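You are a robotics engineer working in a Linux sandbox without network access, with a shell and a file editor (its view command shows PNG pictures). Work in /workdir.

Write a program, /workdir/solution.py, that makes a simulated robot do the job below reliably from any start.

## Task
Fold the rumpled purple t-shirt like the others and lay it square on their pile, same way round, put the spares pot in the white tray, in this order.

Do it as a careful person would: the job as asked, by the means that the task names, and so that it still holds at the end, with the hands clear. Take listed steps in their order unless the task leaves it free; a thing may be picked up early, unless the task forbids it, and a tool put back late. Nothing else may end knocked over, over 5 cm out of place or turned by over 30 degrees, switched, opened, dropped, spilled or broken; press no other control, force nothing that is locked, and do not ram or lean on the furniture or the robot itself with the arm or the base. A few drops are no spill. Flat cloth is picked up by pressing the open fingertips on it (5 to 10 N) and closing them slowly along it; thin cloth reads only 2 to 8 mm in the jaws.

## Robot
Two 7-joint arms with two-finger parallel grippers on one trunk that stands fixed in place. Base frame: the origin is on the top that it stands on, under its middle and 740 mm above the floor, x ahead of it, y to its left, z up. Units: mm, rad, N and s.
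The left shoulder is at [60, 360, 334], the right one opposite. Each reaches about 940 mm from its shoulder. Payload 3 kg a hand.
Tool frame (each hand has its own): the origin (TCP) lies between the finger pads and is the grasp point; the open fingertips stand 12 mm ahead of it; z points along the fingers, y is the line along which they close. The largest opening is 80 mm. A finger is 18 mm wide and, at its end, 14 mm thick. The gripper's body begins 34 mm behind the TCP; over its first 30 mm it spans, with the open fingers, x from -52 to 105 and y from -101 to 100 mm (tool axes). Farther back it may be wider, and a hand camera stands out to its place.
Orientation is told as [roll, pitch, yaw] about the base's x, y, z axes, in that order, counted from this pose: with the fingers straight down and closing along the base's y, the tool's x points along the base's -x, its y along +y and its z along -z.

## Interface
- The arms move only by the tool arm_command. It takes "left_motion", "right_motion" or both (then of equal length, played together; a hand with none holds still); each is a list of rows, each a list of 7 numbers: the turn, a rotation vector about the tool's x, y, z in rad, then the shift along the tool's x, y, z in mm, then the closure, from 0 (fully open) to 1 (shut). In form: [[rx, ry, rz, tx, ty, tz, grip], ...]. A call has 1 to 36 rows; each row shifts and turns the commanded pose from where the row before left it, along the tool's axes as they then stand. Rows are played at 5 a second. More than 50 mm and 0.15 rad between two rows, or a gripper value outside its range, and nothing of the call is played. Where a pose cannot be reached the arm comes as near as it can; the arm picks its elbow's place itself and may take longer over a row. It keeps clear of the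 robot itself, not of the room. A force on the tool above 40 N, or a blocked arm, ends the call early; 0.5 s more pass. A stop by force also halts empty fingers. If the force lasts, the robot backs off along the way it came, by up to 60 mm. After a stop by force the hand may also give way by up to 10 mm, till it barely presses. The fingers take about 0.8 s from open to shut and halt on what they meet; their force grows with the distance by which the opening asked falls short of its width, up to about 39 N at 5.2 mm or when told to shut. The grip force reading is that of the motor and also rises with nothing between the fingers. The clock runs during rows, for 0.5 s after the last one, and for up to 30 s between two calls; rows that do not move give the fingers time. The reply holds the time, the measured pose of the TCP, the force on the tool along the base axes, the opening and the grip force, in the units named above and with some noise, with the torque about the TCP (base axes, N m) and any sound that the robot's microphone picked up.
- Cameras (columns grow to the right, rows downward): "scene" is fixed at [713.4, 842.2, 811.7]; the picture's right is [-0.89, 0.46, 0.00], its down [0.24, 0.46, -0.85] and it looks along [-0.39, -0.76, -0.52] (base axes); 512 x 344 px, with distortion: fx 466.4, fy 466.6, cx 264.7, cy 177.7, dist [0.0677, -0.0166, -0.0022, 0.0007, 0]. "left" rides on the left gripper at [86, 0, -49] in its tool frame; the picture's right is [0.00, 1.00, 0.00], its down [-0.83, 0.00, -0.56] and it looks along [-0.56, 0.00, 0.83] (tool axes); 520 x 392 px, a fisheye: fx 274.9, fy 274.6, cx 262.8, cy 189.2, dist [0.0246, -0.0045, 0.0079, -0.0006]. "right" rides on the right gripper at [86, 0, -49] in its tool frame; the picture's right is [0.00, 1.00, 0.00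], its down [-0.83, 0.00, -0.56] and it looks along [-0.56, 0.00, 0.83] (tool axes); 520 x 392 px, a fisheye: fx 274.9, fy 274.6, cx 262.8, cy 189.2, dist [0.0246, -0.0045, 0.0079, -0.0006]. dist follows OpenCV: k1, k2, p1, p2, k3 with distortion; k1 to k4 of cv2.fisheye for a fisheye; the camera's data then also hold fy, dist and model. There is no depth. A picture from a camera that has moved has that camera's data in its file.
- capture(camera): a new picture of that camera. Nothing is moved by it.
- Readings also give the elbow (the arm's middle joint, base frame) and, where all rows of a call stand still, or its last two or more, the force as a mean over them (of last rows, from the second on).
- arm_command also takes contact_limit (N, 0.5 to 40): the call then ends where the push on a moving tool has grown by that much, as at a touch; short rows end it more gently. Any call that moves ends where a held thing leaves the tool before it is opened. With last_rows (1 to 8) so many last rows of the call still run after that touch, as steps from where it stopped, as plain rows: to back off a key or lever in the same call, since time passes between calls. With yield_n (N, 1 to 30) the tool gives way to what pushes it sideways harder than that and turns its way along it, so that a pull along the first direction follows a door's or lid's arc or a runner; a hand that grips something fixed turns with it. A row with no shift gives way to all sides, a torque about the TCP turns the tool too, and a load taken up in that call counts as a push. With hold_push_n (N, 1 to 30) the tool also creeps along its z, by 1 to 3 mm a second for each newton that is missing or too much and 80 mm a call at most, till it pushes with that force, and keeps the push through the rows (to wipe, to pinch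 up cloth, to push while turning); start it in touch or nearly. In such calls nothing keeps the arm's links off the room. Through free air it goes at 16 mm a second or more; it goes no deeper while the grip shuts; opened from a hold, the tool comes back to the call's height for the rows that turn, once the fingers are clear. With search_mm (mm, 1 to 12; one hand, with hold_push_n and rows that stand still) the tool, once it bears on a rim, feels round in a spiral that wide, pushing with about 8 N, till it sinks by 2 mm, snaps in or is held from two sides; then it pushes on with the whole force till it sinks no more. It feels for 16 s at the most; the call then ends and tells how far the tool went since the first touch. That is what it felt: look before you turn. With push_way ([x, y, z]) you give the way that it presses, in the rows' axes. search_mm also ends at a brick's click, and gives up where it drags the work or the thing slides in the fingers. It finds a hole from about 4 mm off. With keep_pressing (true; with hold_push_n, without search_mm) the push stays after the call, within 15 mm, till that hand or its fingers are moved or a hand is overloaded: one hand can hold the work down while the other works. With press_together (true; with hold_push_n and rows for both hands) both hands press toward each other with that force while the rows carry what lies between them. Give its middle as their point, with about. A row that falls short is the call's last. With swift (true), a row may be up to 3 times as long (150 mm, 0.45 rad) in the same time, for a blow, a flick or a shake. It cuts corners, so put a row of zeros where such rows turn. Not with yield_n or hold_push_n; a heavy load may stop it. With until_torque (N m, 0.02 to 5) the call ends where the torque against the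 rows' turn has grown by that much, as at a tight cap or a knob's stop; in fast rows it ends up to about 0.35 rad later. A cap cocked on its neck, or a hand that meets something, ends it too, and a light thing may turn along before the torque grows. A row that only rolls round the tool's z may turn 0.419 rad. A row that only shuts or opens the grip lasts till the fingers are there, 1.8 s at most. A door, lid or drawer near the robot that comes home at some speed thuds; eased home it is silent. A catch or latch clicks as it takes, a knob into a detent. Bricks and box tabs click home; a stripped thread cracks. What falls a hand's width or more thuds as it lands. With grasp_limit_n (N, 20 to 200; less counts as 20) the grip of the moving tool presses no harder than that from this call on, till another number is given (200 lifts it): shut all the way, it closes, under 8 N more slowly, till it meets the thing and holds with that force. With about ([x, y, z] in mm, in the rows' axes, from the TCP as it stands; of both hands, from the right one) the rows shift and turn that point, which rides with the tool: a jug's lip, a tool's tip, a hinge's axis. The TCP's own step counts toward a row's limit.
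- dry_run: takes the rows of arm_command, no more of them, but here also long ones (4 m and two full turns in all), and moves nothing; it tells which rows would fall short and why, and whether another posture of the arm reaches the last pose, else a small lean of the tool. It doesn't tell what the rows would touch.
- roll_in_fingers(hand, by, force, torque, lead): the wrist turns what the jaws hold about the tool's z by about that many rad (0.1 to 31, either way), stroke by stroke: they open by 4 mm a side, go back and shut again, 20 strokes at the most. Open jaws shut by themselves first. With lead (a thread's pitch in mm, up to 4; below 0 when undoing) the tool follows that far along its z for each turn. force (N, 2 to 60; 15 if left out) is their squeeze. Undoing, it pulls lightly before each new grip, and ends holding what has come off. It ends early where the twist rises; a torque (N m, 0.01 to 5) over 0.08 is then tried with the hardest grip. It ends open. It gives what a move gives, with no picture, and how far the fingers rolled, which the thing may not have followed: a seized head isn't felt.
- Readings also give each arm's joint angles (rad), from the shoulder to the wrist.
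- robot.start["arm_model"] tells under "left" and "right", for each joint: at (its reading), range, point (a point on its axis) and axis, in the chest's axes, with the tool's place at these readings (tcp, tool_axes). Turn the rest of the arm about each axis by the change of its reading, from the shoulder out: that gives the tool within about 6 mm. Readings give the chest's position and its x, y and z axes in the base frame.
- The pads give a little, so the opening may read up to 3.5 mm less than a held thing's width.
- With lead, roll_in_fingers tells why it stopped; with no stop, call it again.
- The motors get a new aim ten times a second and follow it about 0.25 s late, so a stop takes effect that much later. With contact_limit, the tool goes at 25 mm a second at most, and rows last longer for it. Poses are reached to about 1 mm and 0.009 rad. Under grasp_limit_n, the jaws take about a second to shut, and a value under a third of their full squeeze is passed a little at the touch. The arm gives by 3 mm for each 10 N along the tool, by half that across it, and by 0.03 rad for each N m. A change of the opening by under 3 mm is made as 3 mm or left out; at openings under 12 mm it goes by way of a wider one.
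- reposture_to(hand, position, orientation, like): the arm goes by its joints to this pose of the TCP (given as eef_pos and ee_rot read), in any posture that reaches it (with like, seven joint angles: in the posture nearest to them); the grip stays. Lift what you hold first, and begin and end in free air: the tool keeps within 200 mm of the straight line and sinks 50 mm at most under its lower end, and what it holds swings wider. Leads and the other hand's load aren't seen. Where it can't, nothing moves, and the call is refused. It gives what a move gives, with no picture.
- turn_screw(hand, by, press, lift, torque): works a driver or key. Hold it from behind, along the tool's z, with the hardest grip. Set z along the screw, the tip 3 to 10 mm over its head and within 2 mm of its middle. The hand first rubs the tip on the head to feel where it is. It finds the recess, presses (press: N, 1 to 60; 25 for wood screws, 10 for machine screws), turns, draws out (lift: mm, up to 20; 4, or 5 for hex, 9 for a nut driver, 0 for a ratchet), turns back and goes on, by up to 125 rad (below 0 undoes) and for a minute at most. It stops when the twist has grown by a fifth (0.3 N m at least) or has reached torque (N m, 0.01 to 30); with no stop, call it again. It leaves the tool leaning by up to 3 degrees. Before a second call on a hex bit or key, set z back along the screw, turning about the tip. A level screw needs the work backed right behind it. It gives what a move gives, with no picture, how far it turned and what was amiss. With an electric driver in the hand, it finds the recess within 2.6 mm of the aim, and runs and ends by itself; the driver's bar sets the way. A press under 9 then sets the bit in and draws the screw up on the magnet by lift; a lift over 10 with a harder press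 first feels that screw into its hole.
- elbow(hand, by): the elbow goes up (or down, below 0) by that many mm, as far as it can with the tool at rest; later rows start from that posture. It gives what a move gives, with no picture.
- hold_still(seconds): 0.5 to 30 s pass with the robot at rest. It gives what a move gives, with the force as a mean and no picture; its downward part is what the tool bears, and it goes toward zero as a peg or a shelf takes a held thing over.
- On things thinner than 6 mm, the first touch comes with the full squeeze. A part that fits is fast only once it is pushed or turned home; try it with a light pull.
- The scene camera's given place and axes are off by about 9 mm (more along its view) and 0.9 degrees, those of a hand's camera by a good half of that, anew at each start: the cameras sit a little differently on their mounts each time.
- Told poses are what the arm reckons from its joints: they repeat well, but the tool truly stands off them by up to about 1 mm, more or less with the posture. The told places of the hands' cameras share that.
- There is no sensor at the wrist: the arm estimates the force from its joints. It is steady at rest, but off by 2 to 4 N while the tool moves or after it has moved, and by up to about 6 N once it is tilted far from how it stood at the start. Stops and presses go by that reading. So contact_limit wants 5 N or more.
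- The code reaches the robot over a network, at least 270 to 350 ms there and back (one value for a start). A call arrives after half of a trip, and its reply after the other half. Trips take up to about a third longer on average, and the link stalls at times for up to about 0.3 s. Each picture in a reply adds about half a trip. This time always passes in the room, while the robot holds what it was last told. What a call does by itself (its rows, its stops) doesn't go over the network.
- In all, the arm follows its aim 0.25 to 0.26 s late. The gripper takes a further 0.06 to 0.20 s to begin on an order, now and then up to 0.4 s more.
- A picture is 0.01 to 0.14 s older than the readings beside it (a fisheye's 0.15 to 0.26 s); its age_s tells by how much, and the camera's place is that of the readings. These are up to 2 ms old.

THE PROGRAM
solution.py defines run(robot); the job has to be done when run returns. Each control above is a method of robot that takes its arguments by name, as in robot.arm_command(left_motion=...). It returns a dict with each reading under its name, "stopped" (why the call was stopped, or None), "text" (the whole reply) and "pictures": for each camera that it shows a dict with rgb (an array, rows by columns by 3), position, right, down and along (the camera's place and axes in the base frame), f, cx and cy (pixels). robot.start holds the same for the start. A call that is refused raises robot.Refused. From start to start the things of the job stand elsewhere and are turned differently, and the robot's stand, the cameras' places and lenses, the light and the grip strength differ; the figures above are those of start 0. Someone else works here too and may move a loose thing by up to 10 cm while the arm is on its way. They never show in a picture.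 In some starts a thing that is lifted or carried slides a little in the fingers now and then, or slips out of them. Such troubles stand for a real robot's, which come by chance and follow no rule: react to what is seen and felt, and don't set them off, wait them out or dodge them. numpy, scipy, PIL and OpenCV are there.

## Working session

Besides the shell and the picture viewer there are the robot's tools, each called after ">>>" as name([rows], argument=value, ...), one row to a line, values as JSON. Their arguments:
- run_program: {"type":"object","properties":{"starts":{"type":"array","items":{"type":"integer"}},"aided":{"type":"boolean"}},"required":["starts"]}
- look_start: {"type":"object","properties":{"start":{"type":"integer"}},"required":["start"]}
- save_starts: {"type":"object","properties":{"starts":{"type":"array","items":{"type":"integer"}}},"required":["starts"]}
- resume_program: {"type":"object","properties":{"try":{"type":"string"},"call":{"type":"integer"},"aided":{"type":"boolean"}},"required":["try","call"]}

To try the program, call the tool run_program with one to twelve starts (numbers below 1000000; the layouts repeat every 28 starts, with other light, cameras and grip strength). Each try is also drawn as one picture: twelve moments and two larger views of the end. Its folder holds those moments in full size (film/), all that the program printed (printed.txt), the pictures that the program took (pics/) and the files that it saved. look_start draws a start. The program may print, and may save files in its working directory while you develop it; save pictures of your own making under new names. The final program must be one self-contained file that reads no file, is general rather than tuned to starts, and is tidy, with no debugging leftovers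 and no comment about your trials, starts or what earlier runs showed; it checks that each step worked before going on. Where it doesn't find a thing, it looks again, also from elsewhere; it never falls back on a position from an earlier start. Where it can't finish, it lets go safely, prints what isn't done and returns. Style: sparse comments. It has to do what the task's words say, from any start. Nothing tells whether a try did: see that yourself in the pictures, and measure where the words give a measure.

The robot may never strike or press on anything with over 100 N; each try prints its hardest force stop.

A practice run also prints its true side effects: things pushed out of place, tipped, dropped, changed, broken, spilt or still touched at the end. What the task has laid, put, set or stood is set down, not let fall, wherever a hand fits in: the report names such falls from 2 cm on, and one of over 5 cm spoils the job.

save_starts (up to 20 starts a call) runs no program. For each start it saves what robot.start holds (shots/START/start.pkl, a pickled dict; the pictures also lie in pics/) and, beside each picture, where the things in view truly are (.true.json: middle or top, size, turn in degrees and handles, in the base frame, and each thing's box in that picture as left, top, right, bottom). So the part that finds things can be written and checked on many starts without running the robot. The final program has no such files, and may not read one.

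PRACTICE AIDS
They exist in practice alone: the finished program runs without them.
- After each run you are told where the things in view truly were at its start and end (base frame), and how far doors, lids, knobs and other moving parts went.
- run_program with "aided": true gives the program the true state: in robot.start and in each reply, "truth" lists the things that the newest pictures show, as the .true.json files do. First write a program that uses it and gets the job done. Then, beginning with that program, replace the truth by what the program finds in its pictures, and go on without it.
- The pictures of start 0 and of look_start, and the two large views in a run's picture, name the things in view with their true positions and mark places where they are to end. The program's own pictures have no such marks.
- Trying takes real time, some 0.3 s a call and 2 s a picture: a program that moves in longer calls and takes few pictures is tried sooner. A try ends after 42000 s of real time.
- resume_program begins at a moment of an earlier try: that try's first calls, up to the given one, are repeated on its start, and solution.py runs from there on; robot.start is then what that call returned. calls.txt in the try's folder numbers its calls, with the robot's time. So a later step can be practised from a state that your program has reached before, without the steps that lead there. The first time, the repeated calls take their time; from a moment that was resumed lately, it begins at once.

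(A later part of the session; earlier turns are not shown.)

```bash
cd /workdir/dev; sed -n 760,1100p main.py; cat build.sh; cat fk6.py
```

```text
        else:
            raise Setback("the hanging sleeve was missed")
        try:
            arms.pinch({"right": corner}, unit(shirt.U - shirt.V))
        except Missed:
            raise Setback("the hem's corner was missed") from None

        def arc(angle, aside, higher=0):
            down, out = (-grip[2] - 12) * heading(angle)
            return np.array([self.edge + 3 + out, grip[1] + aside, higher - down])
        u, v = shirt.of(np.array([self.edge + 4 - grip[2], grip[1]]))
        v, last = 2 * fold + 28 - v, [-0.31, -0.85, -0.42]
        log("far fold", float(fold), "release", float(u), float(v))  #D

        def hem_at(p, z, pitch=0):
            return within_reach("right", np.array([*p, z]), 90, pitch, 60)
        arms.go({"left": (arc(40, 0), pointing([-0.6, -0.8, 0], spin=25))},
                {"left": (arc(85, 0), pointing([-0.5, -0.85, -0.1], spin=65))},
                {"left": (arc(130, 3), pointing([-0.3, -0.9, -0.3], spin=110)), "right": hem_at(corner - 3 * shirt.V, 24)},
                {"left": (arc(170, 14, 10), pointing(last, spin=155)), "right": hem_at(corner - 15 * shirt.V, 34)},
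                {"left": (shirt.at(u, 98, 122), pointing(last, spin=180)), "right": hem_at(shirt.at(-395, 102), 40)},
                {"left": (shirt.at(u, 49 + v / 2, 110), pointing(last, spin=198)), "right": hem_at(shirt.at(-395, 85), 36, -8)},
                {"left": (shirt.at(u, v, 82), pointing(last, spin=215)), "right": hem_at(shirt.at(-395, 68), 26, -15)},
                step=35)
        arms.go({"left": (None, None, 0.5)}, {"left": (arms.place("left") - 50 * unit(last),)})
        arms.release({"right": -shirt.V})
        arms.go({"left": (self.at(-31, -88, 220), pointing(last, spin=170), AJAR),
                 "right": (self.at(-41, -500, 140), tool(70, 10))})
        arms.settle("right", self.at(-21, -660, 220), tool(20, 10))

    def fold_in_half(self):
        """Takes the hem with both hands and lays it on the shoulders."""
        arms = self.arms
        outline = self.shirt_outline(-223, 8)
        strip = Frame((0, 0), heading(90))
        for _ in range(3):
            u, v = strip.of(outline)
            bands = [(u > u.min() + 30) & (u < u.min() + 90), (u > u.max() - 120) & (u < u.max() - 60)]
            low, high = (strip.at(u[band].mean(), (v[band].min() + v[band].max()) / 2) for band in bands)
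            strip = Frame(low, high - low)
        u, v = strip.of(outline)
        hem, top = u[np.abs(v) < 10].min(), u.max()
        log("strip", strip.origin, bearing(strip.U), "hem", hem, u.min(), "top", top, "sides", [(round(v[np.abs(u - k) < 10].min()), round(v[np.abs(u - k) < 10].max())) for k in np.arange(hem + 20, top - 20, 60)])  #D
        if abs(top - hem - SHIRT_LENGTH) > 45 or not 140 < np.ptp(v) < 235:
            raise Setback("the shirt's sides are not folded in")
        self.axis, self.collar = strip.U, strip.at(top, 0)
        far, near = sorted(HANDS, key=lambda hand: norm(SHOULDER[hand][:2] - strip.at(top / 2, 0)))
        across = {near: v[bands[0]].min() + 27, far: v[bands[0]].max() - 21}
        start = {hand: np.median(u[(np.abs(v - across[hand]) < 9) & (u < hem + 50)]) + 14 for hand in HANDS}
        log("hem grips", across, start)  #D

        def both(share, z, closure=None):
            goal = 2 * (top - FOLDED_LENGTH) - 8
            trail = share * (20 if near == "right" else 0)
            posture = {near: turn([*strip.V, 0], trail) @ leaning(-strip.V, 7), far: leaning(strip.V, 25 + 10 * share)}
            return {hand: (strip.at(u + share * (goal - 2 * u), across[hand], z), posture[hand], closure)
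                    for hand, u in start.items()}
        for hand in ("right", "left"):
            place, Q, _ = both(0.25, 90)[hand]
            if hand == far:
                arms.settle(hand, place + [140, -100, 80], Q, swing=0.8)
            else:
                arms.settle(hand, place, Q, swing=0.5 * (hand == "left"))
        arms.go(both(0.15, 60, 0.45), both(0, 45))
        try:
            arms.pinch({hand: strip.at(start[hand], across[hand]) for hand in HANDS}, strip.U, 15.5)
            arms.go(both(0.05, 50), both(0.25, 100), both(0.52, 128), both(0.83, 95), both(1, 48))
            arms.go({hand: (None, None, 0.45) for hand in HANDS}, both(1, 90))
        finally:
            if not any(arms.holds(hand) for hand in HANDS):
                arms.go({far: (arms.place(far) + [130, 0, 50],), near: (self.at(-160, -220, 110),)},
                        {hand: (self.at(40 if hand == far else -130, y, 140),) for hand, y in zip(HANDS, (-110, -410))})

    def measure_packet(self):
        """The folded shirt's frame, from the middle of its fold, and its outline in that frame."""
        outline = self.shirt_outline(-160, 12, 15)
        packet = Frame(outline.mean(0), self.axis)
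        u, v = packet.of(outline)
        sides = v[u < u.min() + 50]
        middle = (sides.min() + sides.max()) / 2
        packet = Frame(packet.at(u[np.abs(v - middle) < 60].min(), middle), self.axis)
        u, v = packet.of(outline)
        log("packet", packet.origin, "length", packet.of(self.collar)[0] + SLIP, "extent", u.min(), u.max(), "sides", [(round(v[np.abs(u - k) < 10].min()), round(v[np.abs(u - k) < 10].max())) for k in np.arange(20, u.max() - 10, 35)])  #D
        return packet, u, v

    def lay_on_pile(self):
        """Lifts the packet by its fold, lets it hang straight and lays it down the other way up, collar first."""
        arms = self.arms
        arms.settle("right", self.at(50, -400, 170), leaning(Frame((0, 0), self.axis).V, 35), 0.3)
        self.measure_pile(self.heart)
        packet, u, v = self.measure_packet()
        length, spread = packet.of(self.collar)[0] + SLIP, np.ptp(v[u < 50]) / 2 - 17
        if abs(length - FOLDED_LENGTH) > 35 or not 170 < np.ptp(u) < 260 or not 140 < np.ptp(v) < 235:
            raise Setback("the shirt did not fold in half")
        bite = {"left": u[np.abs(v + spread) < 10].min() + 6, "right": u[np.abs(v - spread) < 10].min()}
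        middle, lead = (bite["left"] + bite["right"]) / 2, bite["left"] - bite["right"]
        pile, level = self.pile, PILE_TOP + length

        def pair(centre, along, pitch=0, lead=0, slope=0, leans=(-13, 35), closure=None):
            """Both hands on the fold, the left leading along cloth that slopes from the vertical."""
            f = Frame((0, 0), along)
            P = turn(np.cross(UP, [*f.U, 0]), pitch)
            up, ahead = lead / 2 * heading(slope)
            apart = f.at(ahead, -spread, up)
            return {"left": (centre + apart, P @ leaning(-f.V, leans[0]), closure),
                    "right": (centre - apart, P @ leaning(f.V, leans[1]), closure)}
        over = pair(packet.at(middle, 0, 80), packet.U, -8, lead, 90, closure=AJAR)
        arms.settle("left", over["left"][0] + [40, 0, 60], over["left"][1])
        arms.go(over)
        try:
            arms.pinch({hand: over[hand][0][:2] for hand in HANDS}, packet.U, 16.5, 22)
        except Missed:
            arms.go({"right": (self.at(50, -400, 170),)})
            raise
        rise, hanging = 18 - lead, Frame(pile.at(122, 255), heading(5))
        arms.go(pair(packet.at(middle + 30, 0, 50), packet.U, 0, lead, 90),
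                pair(packet.at(55, 0, 150) + [40, 0, 0], heading(75)),
                pair(pile.at(135, 265, level + 6), heading(55), 10, rise))
        for _ in range(2):
            arms.go(pair(hanging.at(0, 0, level + 35), hanging.U, 10, rise), {"rows": 4})
            corner = find_corner(arms.look("left"), hanging, level + 35 - 190)
            short = 0 if corner is None else np.ptp(v[u > 120]) / 2 - 7 - corner
            log("hang lead", lead, "rise", rise, "corner", corner, "short", short, "spread", spread)  #D
            rise = np.clip(rise + 1.5 * short, -25, 35)
            if abs(short) < 5:
                break

        def laying(share, height, pitch, slope, lean, closure=None):
            centre = pile.at((share - 0.5) * length, 0, PILE_TOP + height * length)
            return pair(centre, pile.U, pitch, rise, slope, (-12, lean), closure)
        arms.go(pair(pile.at(52, 85, level + 35), pile.U, 35, rise), laying(0.38, 1.11, 50, 0, 36),
                laying(0.11, 1.02, 60, 0, 36))
        arms.go(laying(0.11, 0.87, 60, 0, 36), laying(0.25, 0.74, 55, 10, 36), laying(0.53, 0.49, 48, 30, 38),
                laying(0.76, 0.28, 42, 50, 40), laying(0.885, 0.13, 38, 80, 40))
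        arms.go({hand: (None, None, 0.55) for hand in HANDS}, laying(1.06, 0.3, 35, 80, 45),
                {"right": (pile.at(152, 285, 220),), "left": (pile.at(162, -35, 220), tool(-70, 35))})

    def check_pile(self):
        self.arms.settle("right", *overhead(self.at(-111, -640, 420)))
        spots = [self.pile.at(u, v, z) for u, v, z in ((65, 0, 410), (100, 40, 470))]
        pile, length, width = self.search("left", lambda pic: find_pile(pic, PILE_TOP + 18), spots, "the finished pile")
        log("final", pile.origin, pile.U, float(length), float(width), "from", self.pile.origin)  #D
        size = np.array([length - FOLDED_LENGTH, width - FOLDED_WIDTH])
        if norm(pile.origin - self.pile.origin) > 20 or pile.U @ self.pile.U < 0.98 or np.abs(size).max() > 25:
            raise Setback("it does not lie square on the pile")

    def fold_shirt(self):
        for step in (self.hang, self.take_hem, self.lay_diagonal, self.take_sleeve, self.spread,
                     self.fold_far_side, self.fold_in_half, self.lay_on_pile, self.check_pile):
            for tries_left in (2, 1, 0):
                try:
                    log("STEP", step.__name__)  #D
                    step()
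                    break
                except Missed as miss:
                    log("MISSED", miss)  #D
                    if not tries_left:
                        raise

    def look_for(self, find, what):
        spots = [(-111, -640, 420), (-171, -520, 480), (-171, -780, 480), (-91, -760, 380), (-131, -900, 450)]
        return self.search("right", find, [self.at(*spot) for spot in spots], what)

    def take_pot(self, pot):
        arms = self.arms
        for _ in range(4):
            grip = np.array([*pot, POT_GRIP])
            nearer = grip + 5 * unit((SHOULDER["right"] - grip) * [1, 1, 0])
            choices = approaches(grip)
            Q = next((Q for Q in choices[:16] if arms.reaches("right", [grip - 110 * Q[:, 2], grip, nearer], Q)),
                     choices[0])
            arms.settle("right", grip - 110 * Q[:, 2] + 15 * UP, Q, 0.0)
            seen = find_pot(arms.look("right"))
            log("pot", pot, seen, bearing(-Q[:2, 2]), float(np.degrees(np.arccos(-Q[2, 2]))))  #D
            if seen is None:
                raise Missed("the pot is not where it was")
            moved, pot = norm(seen - pot), seen
            if moved < 15:
                break
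        arms.go({"right": ([*pot, POT_GRIP] - 55 * Q[:, 2],)})
        seen = find_pot(arms.look("right"))
        log("pot close", seen)  #D
        if seen is None or norm(seen - pot) > 12:
            raise Missed("the pot is not where it was")
        if arms.go({"right": ([*seen, POT_GRIP],), "rows": 4}, contact_limit=10):
            raise Missed("something is in the way of the pot")
        arms.go({"right": (None, None, SHUT)}, {"rows": 2}, grasp_limit_n=20)
        if not 28 < arms.width("right") < 42:
            raise Missed("the pot was missed")

    def carry_pot(self, tray):
        """Takes the pot low over the table, round the right arm's base, to above the tray."""
        start, Q0, _ = self.arms.aim["right"]
        goal = tray.at(0, 0, POT_GRIP + 36)
        base, Q1 = SHOULDER["right"], approaches(goal, (38,))[0]
        (r0, a0), (r1, a1) = ((norm((p - base)[:2]), bearing(p - base)) for p in (start, goal))
        twist, ways = Rot.from_matrix(Q0.T @ Q1).as_rotvec(), []
        for t in np.linspace(0, 1, 9):
            radius = max(r0 + t * (r1 - r0), min(235, r0 + 400 * t, r1 + 400 * (1 - t)))
            place = base[:2] + radius * heading(a0 + t * (a1 - a0))
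            z = np.interp(norm(place - tray.origin), (180, 230), (goal[2], POT_GRIP + 14))
            ways.append({"right": ([*place, z], Q0 @ Rot.from_rotvec(t * twist).as_matrix())})
        self.arms.go(*ways, step=25)
        return ways

    def set_pot_down(self, z):
        """Lowers the pot till it stands. Returns False if it meets something higher up than expected."""
        arms = self.arms
        p, Q, _ = arms.aim["right"]
        if arms.go({"right": ([*p[:2], z - 2],), "rows": 6}, contact_limit=6) and arms.place("right")[2] > z + 10:
            arms.go({"right": (p,)})
            return False
        log("placed at", arms.reply["right_eef_pos"])  #D
        arms.go({"right": (None, None, AJAR)}, {"rows": 2})
        arms.go({"right": (arms.place("right") - 15 * Q[:, 2] + 25 * UP,), "rows": 3},
                {"right": (p - 90 * Q[:, 2] + 60 * UP,)})
        return True

    def stow_pot(self):
        arms, wary = self.arms, True
        for tries_left in range(5, -1, -1):
            tray, pot = self.look_for(find_tray, "the tray"), self.look_for(find_pot, "the pot")
            arms.settle("right", *overhead(tray.at(0, 0, 330)))
            tray = find_tray(arms.look("right")) or tray
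            u, v = tray.of(pot)
            log("STEP pot", pot, tray.origin, u, v)  #D
            if abs(u) < 52 and abs(v) < 37:
                return
            if not tries_left:
                raise Setback("the pot could not be carried over")
            try:
                self.take_pot(pot)
                ways = self.carry_pot(tray)
                if wary and not find_tray(arms.look("right"), tray) or not self.set_pot_down(POT_GRIP + 4):
                    wary = False
                    arms.go(*ways[::-1], step=25)
                    self.set_pot_down(POT_GRIP)
            except Setback as setback:
                log("SETBACK", setback)  #D
                p, Q, _ = arms.aim["right"]
                if not (arms.holds("right") and arms.width("right") > 28 and self.set_pot_down(POT_GRIP)):
                    arms.go({"right": (None, None, 0.0)}, {"right": (p - 110 * Q[:, 2] + 30 * UP,)})

    def let_go(self):
        """Lowers what is held, opens the fingers and takes the hands up and apart."""
        arms = self.arms
        high = {hand: arms.place(hand) for hand in HANDS if arms.holds(hand) and arms.place(hand)[2] > 120}
        with suppress(Setback):
            arms.go({hand: ([min(x, self.edge - 120), y, 120],) for hand, (x, y, _) in high.items()}, contact_limit=12)
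        for hand in sorted(HANDS, key=lambda hand: -arms.place(hand)[0]):
            p, Q, _ = arms.aim[hand]
            with suppress(Setback):
                arms.go({hand: (p + 10 * UP, None, AJAR)}, {hand: (p - 70 * Q[:, 2] + 50 * UP,)})
            with suppress(Setback):
                arms.settle(hand, *overhead(self.at(-90, 40 if hand == "left" else -640, 450)))


def run(robot):
    job = Job(robot)
    try:
        job.survey()
    except Setback as setback:
        print(f"Not done: neither the shirt nor the pot, because {setback}.")
        return
    for task, name in ((job.fold_shirt, "folding the shirt on to the pile"), (job.stow_pot, "stowing the pot")):
        try:
            task()
            log("RESULT done", name)  #D
        except Setback as setback:
            log("RESULT FAILED", name, setback)  #D
            print(f"Not done: {name}, because {setback}.")
            job.let_go()
#!/bin/bash
# build.sh [tail.py] : development build; build.sh final : without the #D lines
cd /workdir/dev
if [ "$1" = final ]; then grep -v '#D$' main.py > ../solution.py; else cat main.py $1 > ../solution.py; fi
python3 -m py_compile ../solution.py && rm -rf ../__pycache__; wc -l ../solution.py
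"""Scores postures for the half fold, with the far hand's camera either way."""
import sys,itertools,warnings; warnings.simplefilter('ignore')
from fk3 import *
def trial(n,org,ang,nl,ns,fl,fs,flip,inset):
    M=module(); f=Rob(n); f.worst={}; f.step='x'; np.random.seed(0); arms=M.Arms(f); strip=M.Frame(org,M.heading(ang)); hem,top=-45,378
    far,near=('right','left') if f.B else ('left','right')
    across={near:-92+inset,far:70}; start={near:-42,far:-25}
    post={near:M.leaning(-strip.V,nl),far:M.leaning(-strip.V,-fl) if flip else M.leaning(strip.V,fl)}
    def both(share,z,c=None):
        goal=2*(top-227)-8
        return {h:(strip.at(u+share*(goal-2*u),across[h],z),post[h],c) for h,u in start.items()}
    f.step='pre'
    try:
        arms.settle(far,both(.3,90)[far][0]+[100,-50,80],post[far],swing=fs); arms.settle(near,both(.3,100)[near][0],post[near],swing=ns)
        f.step='hem'; arms.go(both(.15,70),both(0,45)); arms.go(both(0,16)); q0={h:f.q[h].round(1).tolist() for h in f.q}
        f.step='arc'; arms.go(both(0.05,52),both(0.23,105),both(0.52,128),both(0.83,95),both(1,46)); arms.go(both(1.0,90))
    except M.Setback: return [(-99,f.step,'blocked')],0,0
    W={k:v for k,v in f.worst.items() if k[0]!='pre'}
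    need=lambda k:0 if 'table' in k else -5 if ':j' in k else 5 if 'pile' in k else 35 if 'arms' in k else 15
    L=sorted((round(v[0]-need(v[1])),k[0],v[1]) for k,v in W.items())
    return L[:4],q0,{h:f.q[h].round(1).tolist() for h in f.q}
if __name__=='__main__':
    from multiprocessing import Pool
    cases={'A':(20,(325,8),84),'B':(24,(316,-313),83)}
    t=sys.argv[1]; P=list(itertools.product(*[eval(a) for a in sys.argv[2:8]]))
    R=Pool(2).starmap(trial,[cases[t]+p for p in P])
    for p,r in sorted(zip(P,R),key=lambda x:-x[1][0][0][0])[:int(os.environ.get('N',8))][::-1]: print(p,r[0]); 
    print(r[1:])
```

```bash
cd /workdir/dev; cat fk3.py; cat show.sh; cat fin.py; cat tail_dry.py | head -60; ls; ls ../tries 2>/dev/null | tail -8; ls ..
```

```text
"""Kinematic replay with stubbed perception; prints the worst clearances for each step."""
import sys,os,types,warnings,inspect,glob,re,collections; warnings.simplefilter('ignore')
from fake import *
from fk2 import pic
import cv2
os.chdir('/tmp')
SRC=open('/workdir/dev/main.py').read().replace('packet.of(self.collar)[0] + SLIP,','np.random.uniform(220,238),')
def module():
    M=types.ModuleType('m'); exec(SRC,M.__dict__); M.log=lambda *a:None; return M
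def outlines():
    if os.path.exists('/tmp/outl.pkl'): return pickle.load(open('/tmp/outl.pkl','rb'))
    M=module(); O=collections.defaultdict(list)
    for r in sorted(glob.glob('/workdir/runs/0[2-9]?_*/log.txt')):
        t=open(r).read()
        if 'STEP fold_far_side' not in t or not t.count('look left') or r<"/workdir/runs/029" or "survey edge" not in t: continue
        m=np.array(eval(re.search(r"mount (.*)",t)[1])['left']); e,end=map(float,re.search(r"survey edge (\S+) .* end (\S+)",t).groups())
        F=sorted(glob.glob(r[:-7]+'pics/*_left.png'))[1:]; step=None; k=0
        for l in t.split('\n'):
            if l.startswith('STEP'): step=l[5:]
            if 'look left' in l:
                p=pic(F[k][14:]); k+=1
                if step in('take_sleeve','fold_far_side','fold_in_half','lay_on_pile') and p['position'][2]>400 and p['position'][1]<end-50:
                    O[step].append(M.find_shirt(M.remounted(p,m),end+(-15 if step=="lay_on_pile" else 15),8)-[e,end])
    if not O['lay_on_pile']: O['lay_on_pile'].append(M.find_shirt(pic('018_start3/pics/054_left'),385,12)-[471,388])
    pickle.dump(dict(O),open('/tmp/outl.pkl','wb')); return O
class Rob(Fake):
    def note(s):
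        for k,v in s.margins().items():
            kk=(s.step,':'.join(k.split(':')[:(1 if k.startswith('arms') else 2)]))
            if v<s.worst.get(kk,(1e9,))[0]: s.worst[kk]=(v,k,s.n)
    def arm_command(s,left_motion=None,right_motion=None,**kw):
        mo={h:m for h,m in(('left',left_motion),('right',right_motion)) if m}; s.n+=1
        for i in range(len(list(mo.values())[0])):
            for h,m in mo.items():
                p,R=s.cmd[h]; r=np.array(m[i]); s.cmd[h]=p+R@r[3:6],R@Rot.from_rotvec(r[:3]).as_matrix(); s.g[h]=r[6]
                assert np.linalg.norm(r[3:6])<=50 and np.linalg.norm(r[:3])<=.15,(h,i,r)
                s.q[h]=ik(h,p+R@r[3:6]/2,R@Rot.from_rotvec(r[:3]/2).as_matrix(),s.q[h],3)[0]
                s.q[h],e,er=ik(h,*s.cmd[h],s.q[h],15)
                if e>3 or er>.02:
                    kk=(s.step,h[0]+':reach'); s.worst[kk]=min(s.worst.get(kk,(0,)),(-max(e,er*100),h[0]+':reach',s.n))
            s.note()
        s.say(mo); return s.reply()
    def say(s,hs,w=''):
        if V and re.search(V,s.step): print(s.n,s.step,w,' '.join('%s %s q%s'%(h[0],s.cmd[h][0].round().astype(int).tolist(),s.q[h].round(1).tolist()) for h in hs).replace(', ',','))
    def reposture_to(s,hand,position,orientation,like):
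        p,Q=np.array(position),orient(*orientation); rg=np.array(kin.M[hand]['range']); like=np.clip(like,rg[:,0]+.05,rg[:,1]-.05)
        q=ik(hand,p,Q,like,200)[0]
        for _ in range(12):
            n=null(hand,q); q,e,er=ik(hand,p,Q,q+n*np.clip(n@(like-q),-.2,.2),50)
        q=ik(hand,p,Q,q+null(hand,q)*np.random.uniform(-.12,.12),50)[0]
        q0=s.q[hand]; s.n+=1
        if e>3: s.worst[(s.step,hand[0]+':reach')]=(-e,'settle',s.n)
        for t in np.linspace(0,1,12): s.q[hand]=q0+(q-q0)*t; s.note()
        s.cmd[hand]=p,Q; s.say([hand],'settle'); return s.reply()
    def elbow(s,hand,by):
        z=lambda q:fk(hand,q)[2][3][2]*np.sign(by); z0=z(s.q[hand]); s.n+=1
        for _ in range(80):
            n=null(hand,s.q[hand]); c=[ik(hand,*s.cmd[hand],s.q[hand]+k*n,20) for k in(-.06,.06)]
            q=max([x[0] for x in c if x[1]<2] or [s.q[hand]],key=z)
            if z(q)<z(s.q[hand])+.05 or z(q)-z0>abs(by): break
            s.q[hand]=q; s.note()
        s.say([hand],'elbow'); return s.reply()
def null(h,q):
    a,R,pts,ax=fk(h,q); return np.linalg.svd(np.vstack([np.cross(ax,a-pts).T/300,ax.T]))[2][-1]
def one(n,seed):
    M=module(); f=Rob(n); f.worst={}; f.step='survey'; rng=np.random.default_rng(seed*100+n); O=outlines(); T=f.start['truth'][0]
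    py=185 if f.B else 485; job=M.Job(f); pile=M.Frame((278,py-1),(1,0)); edge=rng.uniform(467,474); jit=rng.uniform(-8,8,2)
    def log(*a):
        if a[0]=='STEP': f.step=a[1]
    M.log=log; M.Arms.look=lambda s,h:{'position':np.zeros(3)}; M.remounted=lambda p,m:p; M.calibrate=lambda p:np.zeros(6)
    M.find_heart=lambda p:np.array([293.,py-2]); M.find_pile=lambda p,t=0:(pile,220,183); M.find_edge=lambda p:np.array([[edge,0,0]]); M.find_tray=lambda p,n=None:None
    M.find_pot=lambda p:np.array([200.,py-97-rng.choice([480,600])])
    def shirt(p,y,z=4):
        if f.step in O: return O[f.step][(seed+n)%len(O[f.step])]+[job.edge,job.end]+jit
    M.find_shirt=shirt; cuff=M.find_cuff; c=np.array(T['own_corners'][3][:2]); i=M.heading(M.bearing(np.array(T['centre'][:2])-c)-4)
    M.find_cuff=lambda o:[(c-9*i,i)]*2 if f.step=='hang' else cuff(o)
    M.lowest_ray=lambda p:None; low=[rng.uniform(-15,40),rng.uniform(-25,40),-508]; M.crossing=lambda l:(job.arms.place('left')+low,1); M.find_tip=lambda p,t:t+[0,-22,rng.uniform(-8,8)]
    M.find_corner=lambda *a:rng.uniform(80,100); M.X=eval(os.environ.get('X','M.X')) if hasattr(M,'X') else 0
    try: job.survey(); job.fold_shirt()
    except M.Setback as e: print(n,'SETBACK',f.step,e)
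    return f.B,f.worst
V=os.environ.get('V')
if __name__=='__main__':
    from multiprocessing import Pool
    outlines(); ns=list(map(int,sys.argv[1:])) or range(28); W={}
    for n,(B,w) in zip(ns,Pool(1 if V else 2).starmap(one,[(n,int(os.environ.get('SEED',0))) for n in ns])):
        for (st,k),(v,name,c) in w.items():
            if v<W.get((B,st,k),(1e9,))[0]: W[B,st,k]=(v,name,c,n)
    for B in (False,True):
        for st in dict.fromkeys(k[1] for k in W):
            t=' '.join('%s=%.0f(s%d c%d)'%(x[1],x[0],x[3],x[2]) for (b,s_,k),x in W.items() if b==B and s_==st and x[0]<(5 if 'table' in k or 'pile' in k or ':j' in k else 60 if 'arms' in k else 35 if 'side' in k else 20))
            if t: print('AB'[B],st,t)
#!/bin/bash
# show.sh run : the key lines of each log
for d in /workdir/runs/$1_start*; do echo "== ${d##*_}  $(grep -c . $d/log.txt) $(cat $d/printed.txt | tr '\n' ' ' | cut -c1-300)"; grep -E "^(shirt|far fold|strip|hem grips|packet|hang lead|final|RESULT|MISSED|SETBACK|placed|   EMPTY|   TEXT|<run_path>|[A-Za-z]*Error)" $d/log.txt | sed -e 's/np.float64//g' -e 's/\(\.[0-9]\)[0-9]*/\1/g' | cut -c1-${W:-190}; done
"""fin.py run [starts]: strip, packet and finished pile of each try, from above and calibrated."""
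import sys,glob,re,types,numpy as np,cv2
sys.path.insert(0,'/workdir/dev'); import vz
M=types.ModuleType('m'); exec(open('/workdir/dev/main.py').read(),M.__dict__); M.log=lambda *a:None
rows=[]
for d in sorted(glob.glob('/workdir/runs/%s_start*'%sys.argv[1])):
    n=d.split('start')[1]
    if sys.argv[2:] and n not in sys.argv[2:]: continue
    t=open(d+'/log.txt').read(); m=np.array(eval(re.search(r"mount (.*)",t)[1])['left']); py=185 if float(re.search(r"side (\S+)",t)[1])<200 else 485
    F=sorted(glob.glob(d+'/pics/*_left.png'))[1:]; step=None; k=0; P={}
    for l in t.split('\n'):
        if l.startswith('STEP'): step=l[5:]
        if 'look left' in l: P.setdefault(step,[]).append(F[k]); k+=1
    ims=[]
    for st,i,z,box in(('fold_in_half',0,8,(170,470,py-580,py-80)),('lay_on_pile',-1,14,(190,490,py-370,py-70)),('check_pile',0,55,(125,425,py-140,py+140))):
        if st in P:
            p=vz.load(P[st][i]); p={k:(np.array(v) if isinstance(v,list) else v) for k,v in p.items()}
            im=vz.ortho(M.remounted(p,m),z,*box,1.0,grid=False); im=np.clip((im/255.)**0.7*255,0,255).astype(np.uint8)
            if st=='check_pile': cv2.rectangle(im,(140-94,275-114-125),(140+94,275+114-125),(0,255,0),1)
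        else: im=np.zeros((300,box[3]-box[2],3),np.uint8)
        ims.append(im)
    r=np.hstack(ims); cv2.putText(r,n,(5,20),0,0.7,(0,0,255),2); rows.append(r)
cv2.imwrite('/tmp/m.png',vz.tile(rows,1 if len(rows)<4 else 2))


def run(robot):
    job = Job(robot); arms = job.arms
    try:
        job.survey()
        first = True
        for pot in ([119.5, -232], [146, -230], [100, -215], [48, -167], [200, -400]):
            grip = np.array([*pot, 25.0])
            Q = best_approach(grip)
            arms.settle("right", grip - 110 * Q[:, 2] + 15 * UP, Q, 0.0)
            for lean in (32, 38, 44):
                out = ""
                for az in range(-30, 100, 10):
                    Q = turn(UP, az) @ tool(0, lean)
                    poses = [arms.aim["right"][:2], (grip - 110 * Q[:, 2] + 15 * UP, Q), (grip, Q)]
                    rows = [[float(x) for x in (*Rot.from_matrix(R.T @ Q).as_rotvec(), *(R.T @ (q - p)), 0)] for (p, R), (q, Q) in zip(poses, poses[1:])]
                    r = robot.dry_run(right_motion=rows)
                    log("DRY", pot, lean, az, {k: v for k, v in r.items() if k != "truth"} if first else r["text"])
                    first = False
    except Exception:
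        import traceback
        log(traceback.format_exc()[-900:])
build.sh
cal.py
cal2.py
cam.py
e1.py
e10.py
e11.py
e12.py
e13.py
e14.py
e2.py
e3.py
e4.py
e5.py
e6.py
e7.py
e8.py
e9.py
exp.txt
fake.py
fin.py
fk.py
fk2.py
fk3.py
fk4.py
fk5.py
fk6.py
hangview.py
idn.py
kin.py
last.sh
lib0.py
main.py
main_025.py
mktail.py
mont.py
show.sh
t1.py
t2.py
t3.py
t4.py
t5.py
t6.py
t7.py
tail.py
tail_dry.py
tail_pot.py
tail_walk.py
top.py
vis.py
vz.py
dev
pics
runs
shots
solution.py
start0
```

```bash
cd /workdir/dev; ./show.sh 037; grep -n -B3 -A3 "48" ../runs/037_start24/log.txt | grep -i -B3 -A3 "TEXT" | cut -c1-260 | head -30
```

```text
== start14  141 Not done: folding the shirt on to the pile, because a move ended early (out of reach). 
shirt neck [371.9, 74.4] hem [457.0, -377.0] diag 459.3 axis 81.8 near v [-97, -98, -96, -89, -88, -96, -99]
far fold 81.0 release -110.6 -43.1
strip [329.3, -304.5] 85.0 hem -43.5 -60.1 top 381.0 sides [(-94, 95), (-96, 95), (-95, 88), (-90, 86), (-81, 86), (-89, 89), (-90, 91)]
hem grips {'left': (-68.5), 'right': (74.5)} {'left': (-45.3), 'right': (-27.1)}
   TEXT out of reach ["left hand out of reach, approached as far as the arm can: row 6 (row 6: the arm would meet the robot's body; short by 19.0 mm and 0.0 rad)"]
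RESULT FAILED folding the shirt on to the pile a move ended early (out of reach)
   TEXT out of reach ["left hand out of reach, approached as far as the arm can: row 2 (row 2: the arm would meet the robot's body; short by 32.0 mm and 0.0 rad)"]
   TEXT stopped in row 6 (right hand): the force on the tool changed by as much as was asked; the commanded pose now lies on the row's line, as far along as the tool got ["stopped in row 6 (
placed at [336.4, -553.8, 28.4]
RESULT done stowing the pot
== start20  149 Not done: folding the shirt on to the pile, because a move ended early (out of reach). 
shirt neck [370.8, 386.4] hem [476.0, -38.0] diag 437.2 axis 85.1 near v [-113, -113, -111, -106, -104, -105, -103]
far fold 81.0 release -90.4 -26.3
strip [342.2, 16.5] 87.8 hem -43.9 -60.0 top 372.1 sides [(-101, 102), (-102, 103), (-101, 99), (-96, 95), (-93, 92), (-93, 93), (-90, 91)]
hem grips {'right': (-75.9), 'left': (81.8)} {'left': (-27.6), 'right': (-43.4)}
   TEXT out of reach ["right hand out of reach, approached as far as the arm can: row 2 (row 2: the arm would meet the robot's body; short by 33.0 mm and 0.0 rad)"]
RESULT FAILED folding the shirt on to the pile a move ended early (out of reach)
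   TEXT stopped in row 4 (right hand): the arm was blocked (forearm on something outside); the commanded pose is now the measured one ['the right forearm leant on something, up to 117 N', 'h
   TEXT stopped in row 6 (right hand): the force on the tool changed by as much as was asked; the commanded pose now lies on the row's line, as far along as the tool got ['hardest press of b
placed at [176.3, -152.9, 29.1]
RESULT done stowing the pot
== start23  186 Not done: folding the shirt on to the pile, because it does not lie square on the pile. 
shirt neck [374.0, 381.7] hem [446.0, -62.0] diag 449.5 axis 80.4 near v [-95, -96, -95, -90, -88, -96, -99]
far fold 81.0 release -108.7 -45.7
strip [320.1, 8.9] 83.1 hem -41.8 -60.1 top 377.4 sides [(-89, 87), (-91, 90), (-91, 89), (-89, 89), (-83, 86), (-90, 89), (-91, 92)]
hem grips {'right': (-63.3), 'left': (69.3)} {'left': (-25.3), 'right': (-43.5)}
packet [341.0, 178.8] length 220.2 extent -0.2 203.7 sides [(-93, 93), (-91, 90), (-89, 89), (-89, 90), (-89, 91)]
hang lead 8.0 rise 9.9 corner 104.9 short -20.8 spread 75.7
hang lead 8.0 rise -21.3 corner 84.6 short -0.5 spread 75.7
final [277.9, 483.2] [0.9, 0.1] 223.7 216.8 from [278.0, 484.9]
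RESULT FAILED folding the shirt on to the pile it does not lie square on the pile
   TEXT stopped in row 6 (right hand): the force on the tool changed by as much as was asked; the commanded pose now lies on the row's line, as far along as the tool got ["stopped in row 6 (
placed at [190.0, -128.1, 30.3]
RESULT done stowing the pot
== start24  141 Not done: folding the shirt on to the pile, because a move ended early (out of reach). 
shirt neck [366.0, 63.1] hem [443.0, -380.0] diag 449.7 axis 81.0 near v [-96, -94, -88, -83, -81, -94, -94]
   TEXT stopped in row 10 (right hand): the force on the tool passed its limit at 48 N (the readings are from after the stop); the commanded pose is now the measured one ['stops so far: 1, t
far fold 81.0 release -98.0 -49.9
strip [316.4, -313.2] 83.3 hem -40.8 -60.0 top 380.2 sides [(-95, 95), (-94, 91), (-89, 87), (-85, 85), (-79, 87), (-88, 90), (-90, 92)]
hem grips {'left': (-68.2), 'right': (74.4)} {'left': (-40.7), 'right': (-24.0)}
   TEXT out of reach ['left hand out of reach, approached as far as the arm can: row 3 (row 3: the arm would meet the other arm; short by 10.0 mm and 0.0 rad)', 'stops so far: 1, the hardest
RESULT FAILED folding the shirt on to the pile a move ended early (out of reach)
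   TEXT stopped in row 6 (right hand): the force on the tool changed by as much as was asked; the commanded pose now lies on the row's line, as far along as the tool got ['stops so far: 1, t
placed at [290.6, -514.2, 28.3]
RESULT done stowing the pot
== start27  187 Not done: folding the shirt on to the pile, because it does not lie square on the pile. 
shirt neck [356.8, 380.2] hem [449.0, -55.0] diag 444.8 axis 83.1 near v [-96, -96, -94, -85, -81, -89, -87]
far fold 86.3 release -105.6 -46.2
strip [317.4, 7.6] 83.7 hem -43.0 -59.7 top 376.0 sides [(-89, 86), (-91, 90), (-91, 91), (-86, 89), (-82, 88), (-90, 89), (-87, 90)]
hem grips {'right': (-63.7), 'left': (69.7)} {'left': (-25.4), 'right': (-44.9)}
packet [334.4, 167.4] length 229.4 extent 0.0 210.7 sides [(-90, 90), (-89, 89), (-87, 90), (-91, 90), (-87, 91), (-88, 90)]
hang lead 5.2 rise 12.7 corner 99.0 short -15.3 spread 73.3
hang lead 5.2 rise -10.2 corner 84.1 short -0.4 spread 73.3
final [271.0, 481.9] [1.0, 0.0] 234.4 219.9 from [278.6, 483.0]
RESULT FAILED folding the shirt on to the pile it does not lie square on the pile
   TEXT stopped in row 6 (right hand): the force on the tool changed by as much as was asked; the commanded pose now lies on the row's line, as far along as the tool got ["stopped in row 6 (
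placed at [203.3, -148.6, 29.1]
RESULT done stowing the pot
== start4  143 Not done: folding the shirt on to the pile, because a move ended early (out of reach). 
shirt neck [343.8, 77.3] hem [444.0, -357.0] diag 445.6 axis 84.1 near v [-86, -92, -88, -83, -76, -82, -82]
far fold 93.1 release -101.4 -30.3
strip [313.8, -294.4] 84.2 hem -42.7 -59.6 top 375.6 sides [(-82, 86), (-90, 90), (-90, 91), (-87, 88), (-83, 86), (-89, 89), (-88, 88)]
hem grips {'left': (-62.4), 'right': (68.3)} {'left': (-34.4), 'right': (-23.2)}
   TEXT out of reach ['left hand out of reach, approached as far as the arm can: row 6 (row 6: the arm would meet the other arm; short by 12.0 mm and 0.0 rad)']
RESULT FAILED folding the shirt on to the pile a move ended early (out of reach)
   TEXT stopped in row 6 (right hand): the force on the tool changed by as much as was asked; the commanded pose now lies on the row's line, as far along as the tool got ["stopped in row 6 (
placed at [131.8, -646.0, 29.1]
RESULT done stowing the pot
79:tip [480.0, -53.24, -115.63] [480.0, -71.08, -111.77]
80-  l n=7 t=112.1 [477.2, -72.9, -111.8] off [-0.68, 0.3, -0.03] w 2.5 F [-0.1, 1.2, 0.2] q [0.3, 1.6, 0.3, 1.0, 1.0, 1.6, 0.6]
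81-  r n=10 t=116.8 [437.6, -365.4, 14.8] off [0.32, -0.47, 2.5] w 3.2 F [-0.2, 1.2, 3.3] q [-0.2, 0.4, 0.1, 2.7, -0.5, 0.1, -1.2]
82:   TEXT stopped in row 10 (right hand): the force on the tool passed its limit at 48 N (the readings are from after the stop); the commanded pose is now the measured one ['stops so far: 1, the hardest at 48 N', 'stopped in row 10 (right hand): the force on 
83-far fold 81.0 release -98.07 -49.94
84-  l n=34 t=124.4 [300.4, -25.9, 81.6] off [-1.01, 0.06, -0.4] w 2.5 F [1.9, -0.1, 0.7] q [-0.1, 0.5, 0.8, 2.5, 1.7, 0.7, -3.6]
85-  r n=34 t=124.4 [372.2, -337.3, 25.0] off [0.5, 0.33, -1.0] w 3.2 F [-0.9, 0.2, 3.1] q [-0.3, 0.3, 0.3, 2.8, -0.3, 0.2, -1.3]
--
97-  l settle t=144.7 [254.6, -251.4, 90.3] q [0.8, 0.7, 0.5, 1.9, -0.6, 0.7, 1.6] dev 0.03 None
98-  l n=7 t=146.6 [253.3, -264.8, 79.8] off [9.42, 80.94, 34.8] w 44.5 F [0.3, 0.8, 2.3] q [0.9, 0.7, 0.5, 1.8, -0.6, 0.7, 1.6]
99-  r n=7 t=146.6 [451.3, -319.4, 104.2] off [63.71, 26.31, 59.2] w 42.8 F [1.0, 0.3, 1.7] q [-0.8, 0.3, 0.8, 2.4, -0.2, 1.0, -2.8]
100:   TEXT out of reach ['left hand out of reach, approached as far as the arm can: row 3 (row 3: the arm would meet the other arm; short by 10.0 mm and 0.0 rad)', 'stops so far: 1, the hardest at 48 N']
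101-RESULT FAILED folding the shirt on to the pile a move ended early (out of reach)
102:  r n=4 t=149.0 [482.1, -324.3, 216.6] off [-0.86, -1.05, 0.09] w 47.9 F [-0.3, 0.6, 2.8] q [-0.8, 0.1, 0.9, 2.3, 0.0, 1.3, -3.0]
103-  r settle t=153.5 [426.5, -569.0, 361.2] q [-0.6, -0.1, 0.2, 2.0, -0.2, 1.7, -0.4] dev 0.17 None
--
125:   look right [([[365.0, -344.0, 25.0], [273.0, -364.0, 7.0], [404.0, -25.0, 13.0], [287.0, -14.0, 22.0]], [361.0, 48.0, 2.0], [[442.0, 33.0, 23.0], [275.0, 46.0, 12.0], [221.0, -342.0, 9.0], [402.0, -356.0, 13.0]], 35.0)]
126-   tray 0.77 [284.0, -518.0]
127-  r n=6 t=181.6 [290.6, -514.2, 28.3] off [0.6, -0.2, 1.3] w 36.5 F [0.4, -0.6, 3.0] q [-0.6, 0.3, 0.1, 2.7, -0.4, 0.8, -0.1]
128:   TEXT stopped in row 6 (right hand): the force on the tool changed by as much as was asked; the commanded pose now lies on the row's line, as far along as the tool got ['stops so far: 1, the hardest at 48 N', "stopped in row 6 (right hand): the force on 
129-placed at [290.6, -514.2, 28.3]
130:  r n=3 t=183.2 [290.4, -514.2, 28.2] off [-0.2, 0.0, -0.1] w 48.4 F [0.1, -0.4, 2.7] q [-0.6, 0.3, 0.1, 2.7, -0.4, 0.8, -0.1]
131:  r n=6 t=185.2 [344.6, -513.2, 192.3] off [-0.81, 0.8, 0.38] w 48.4 F [0.6, -0.5, 3.3] q [-0.5, -0.1, 0.2, 2.5, -0.2, 1.3, -0.2]
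```

```bash
cd /workdir/dev; sed -i "s/('lay_on_pile',-1,14/('lay_on_pile',1,14/" fin.py; python3 fin.py 037; for t in A B; do N=4 python3 fk6.py $t '[-15,-18,-22]' '[0.2,0.5]' '[33,38]' '[0.4]' '[False]' '[27,40]'; done
```

```text
(-15, 0.5, 38, 0.4, False, 27) [(2, 'hem', 'l:table:cam'), (14, 'arc', 'arms:box-J'), (14, 'hem', 'arms:box-J'), (19, 'arc', 'r:pile:J3')]
(-15, 0.2, 38, 0.4, False, 27) [(2, 'hem', 'l:table:cam'), (14, 'arc', 'arms:box-J'), (14, 'hem', 'arms:box-J'), (19, 'arc', 'r:pile:J3')]
(-18, 0.2, 33, 0.4, False, 27) [(3, 'arc', 'arms:B1-W'), (3, 'hem', 'arms:box-J'), (5, 'hem', 'l:table:cam'), (19, 'arc', 'r:pile:J3')]
(-15, 0.2, 33, 0.4, False, 27) [(5, 'hem', 'l:table:cam'), (8, 'arc', 'arms:box-J'), (9, 'hem', 'arms:box-J'), (19, 'arc', 'r:pile:J3')]
({'left': [0.3, 0.7, 0.4, 2.0, 0.1, 1.0, -2.6], 'right': [0.7, 0.4, 0.3, 2.6, 0.4, 0.3, 0.7]}, {'left': [-0.1, 0.3, 0.2, 2.4, -0.1, 1.0, -3.1], 'right': [1.1, 1.0, 0.2, 1.2, 0.1, 1.1, 1.2]})
(-15, 0.2, 33, 0.4, False, 40) [(-6, 'arc', 'arms:B-S1'), (-6, 'hem', 'arms:B-S1'), (-3, 'hem', 'r:table:cam'), (24, 'hem', 'l:table:J3')]
(-15, 0.5, 33, 0.4, False, 40) [(-5, 'arc', 'arms:W-B'), (-5, 'hem', 'arms:W-B'), (-3, 'hem', 'r:table:cam'), (24, 'hem', 'l:table:J3')]
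(-22, 0.2, 33, 0.4, False, 27) [(-4, 'arc', 'arms:J-box'), (-4, 'hem', 'arms:W-B'), (-3, 'hem', 'r:table:cam'), (22, 'hem', 'l:table:J3')]
(-18, 0.5, 33, 0.4, False, 27) [(-3, 'hem', 'arms:B-S1'), (-3, 'hem', 'r:table:cam'), (-1, 'arc', 'arms:W-B'), (23, 'hem', 'l:table:J3')]
({'left': [1.0, 1.2, 0.5, 1.1, -0.2, 1.0, 1.2], 'right': [-0.3, 0.4, 0.3, 2.5, -0.1, 0.8, -3.0]}, {'left': [0.2, 0.2, 0.6, 2.6, 0.1, 0.6, 0.6], 'right': [0.1, 0.6, 0.6, 2.1, 0.1, 1.0, -2.4]})
```

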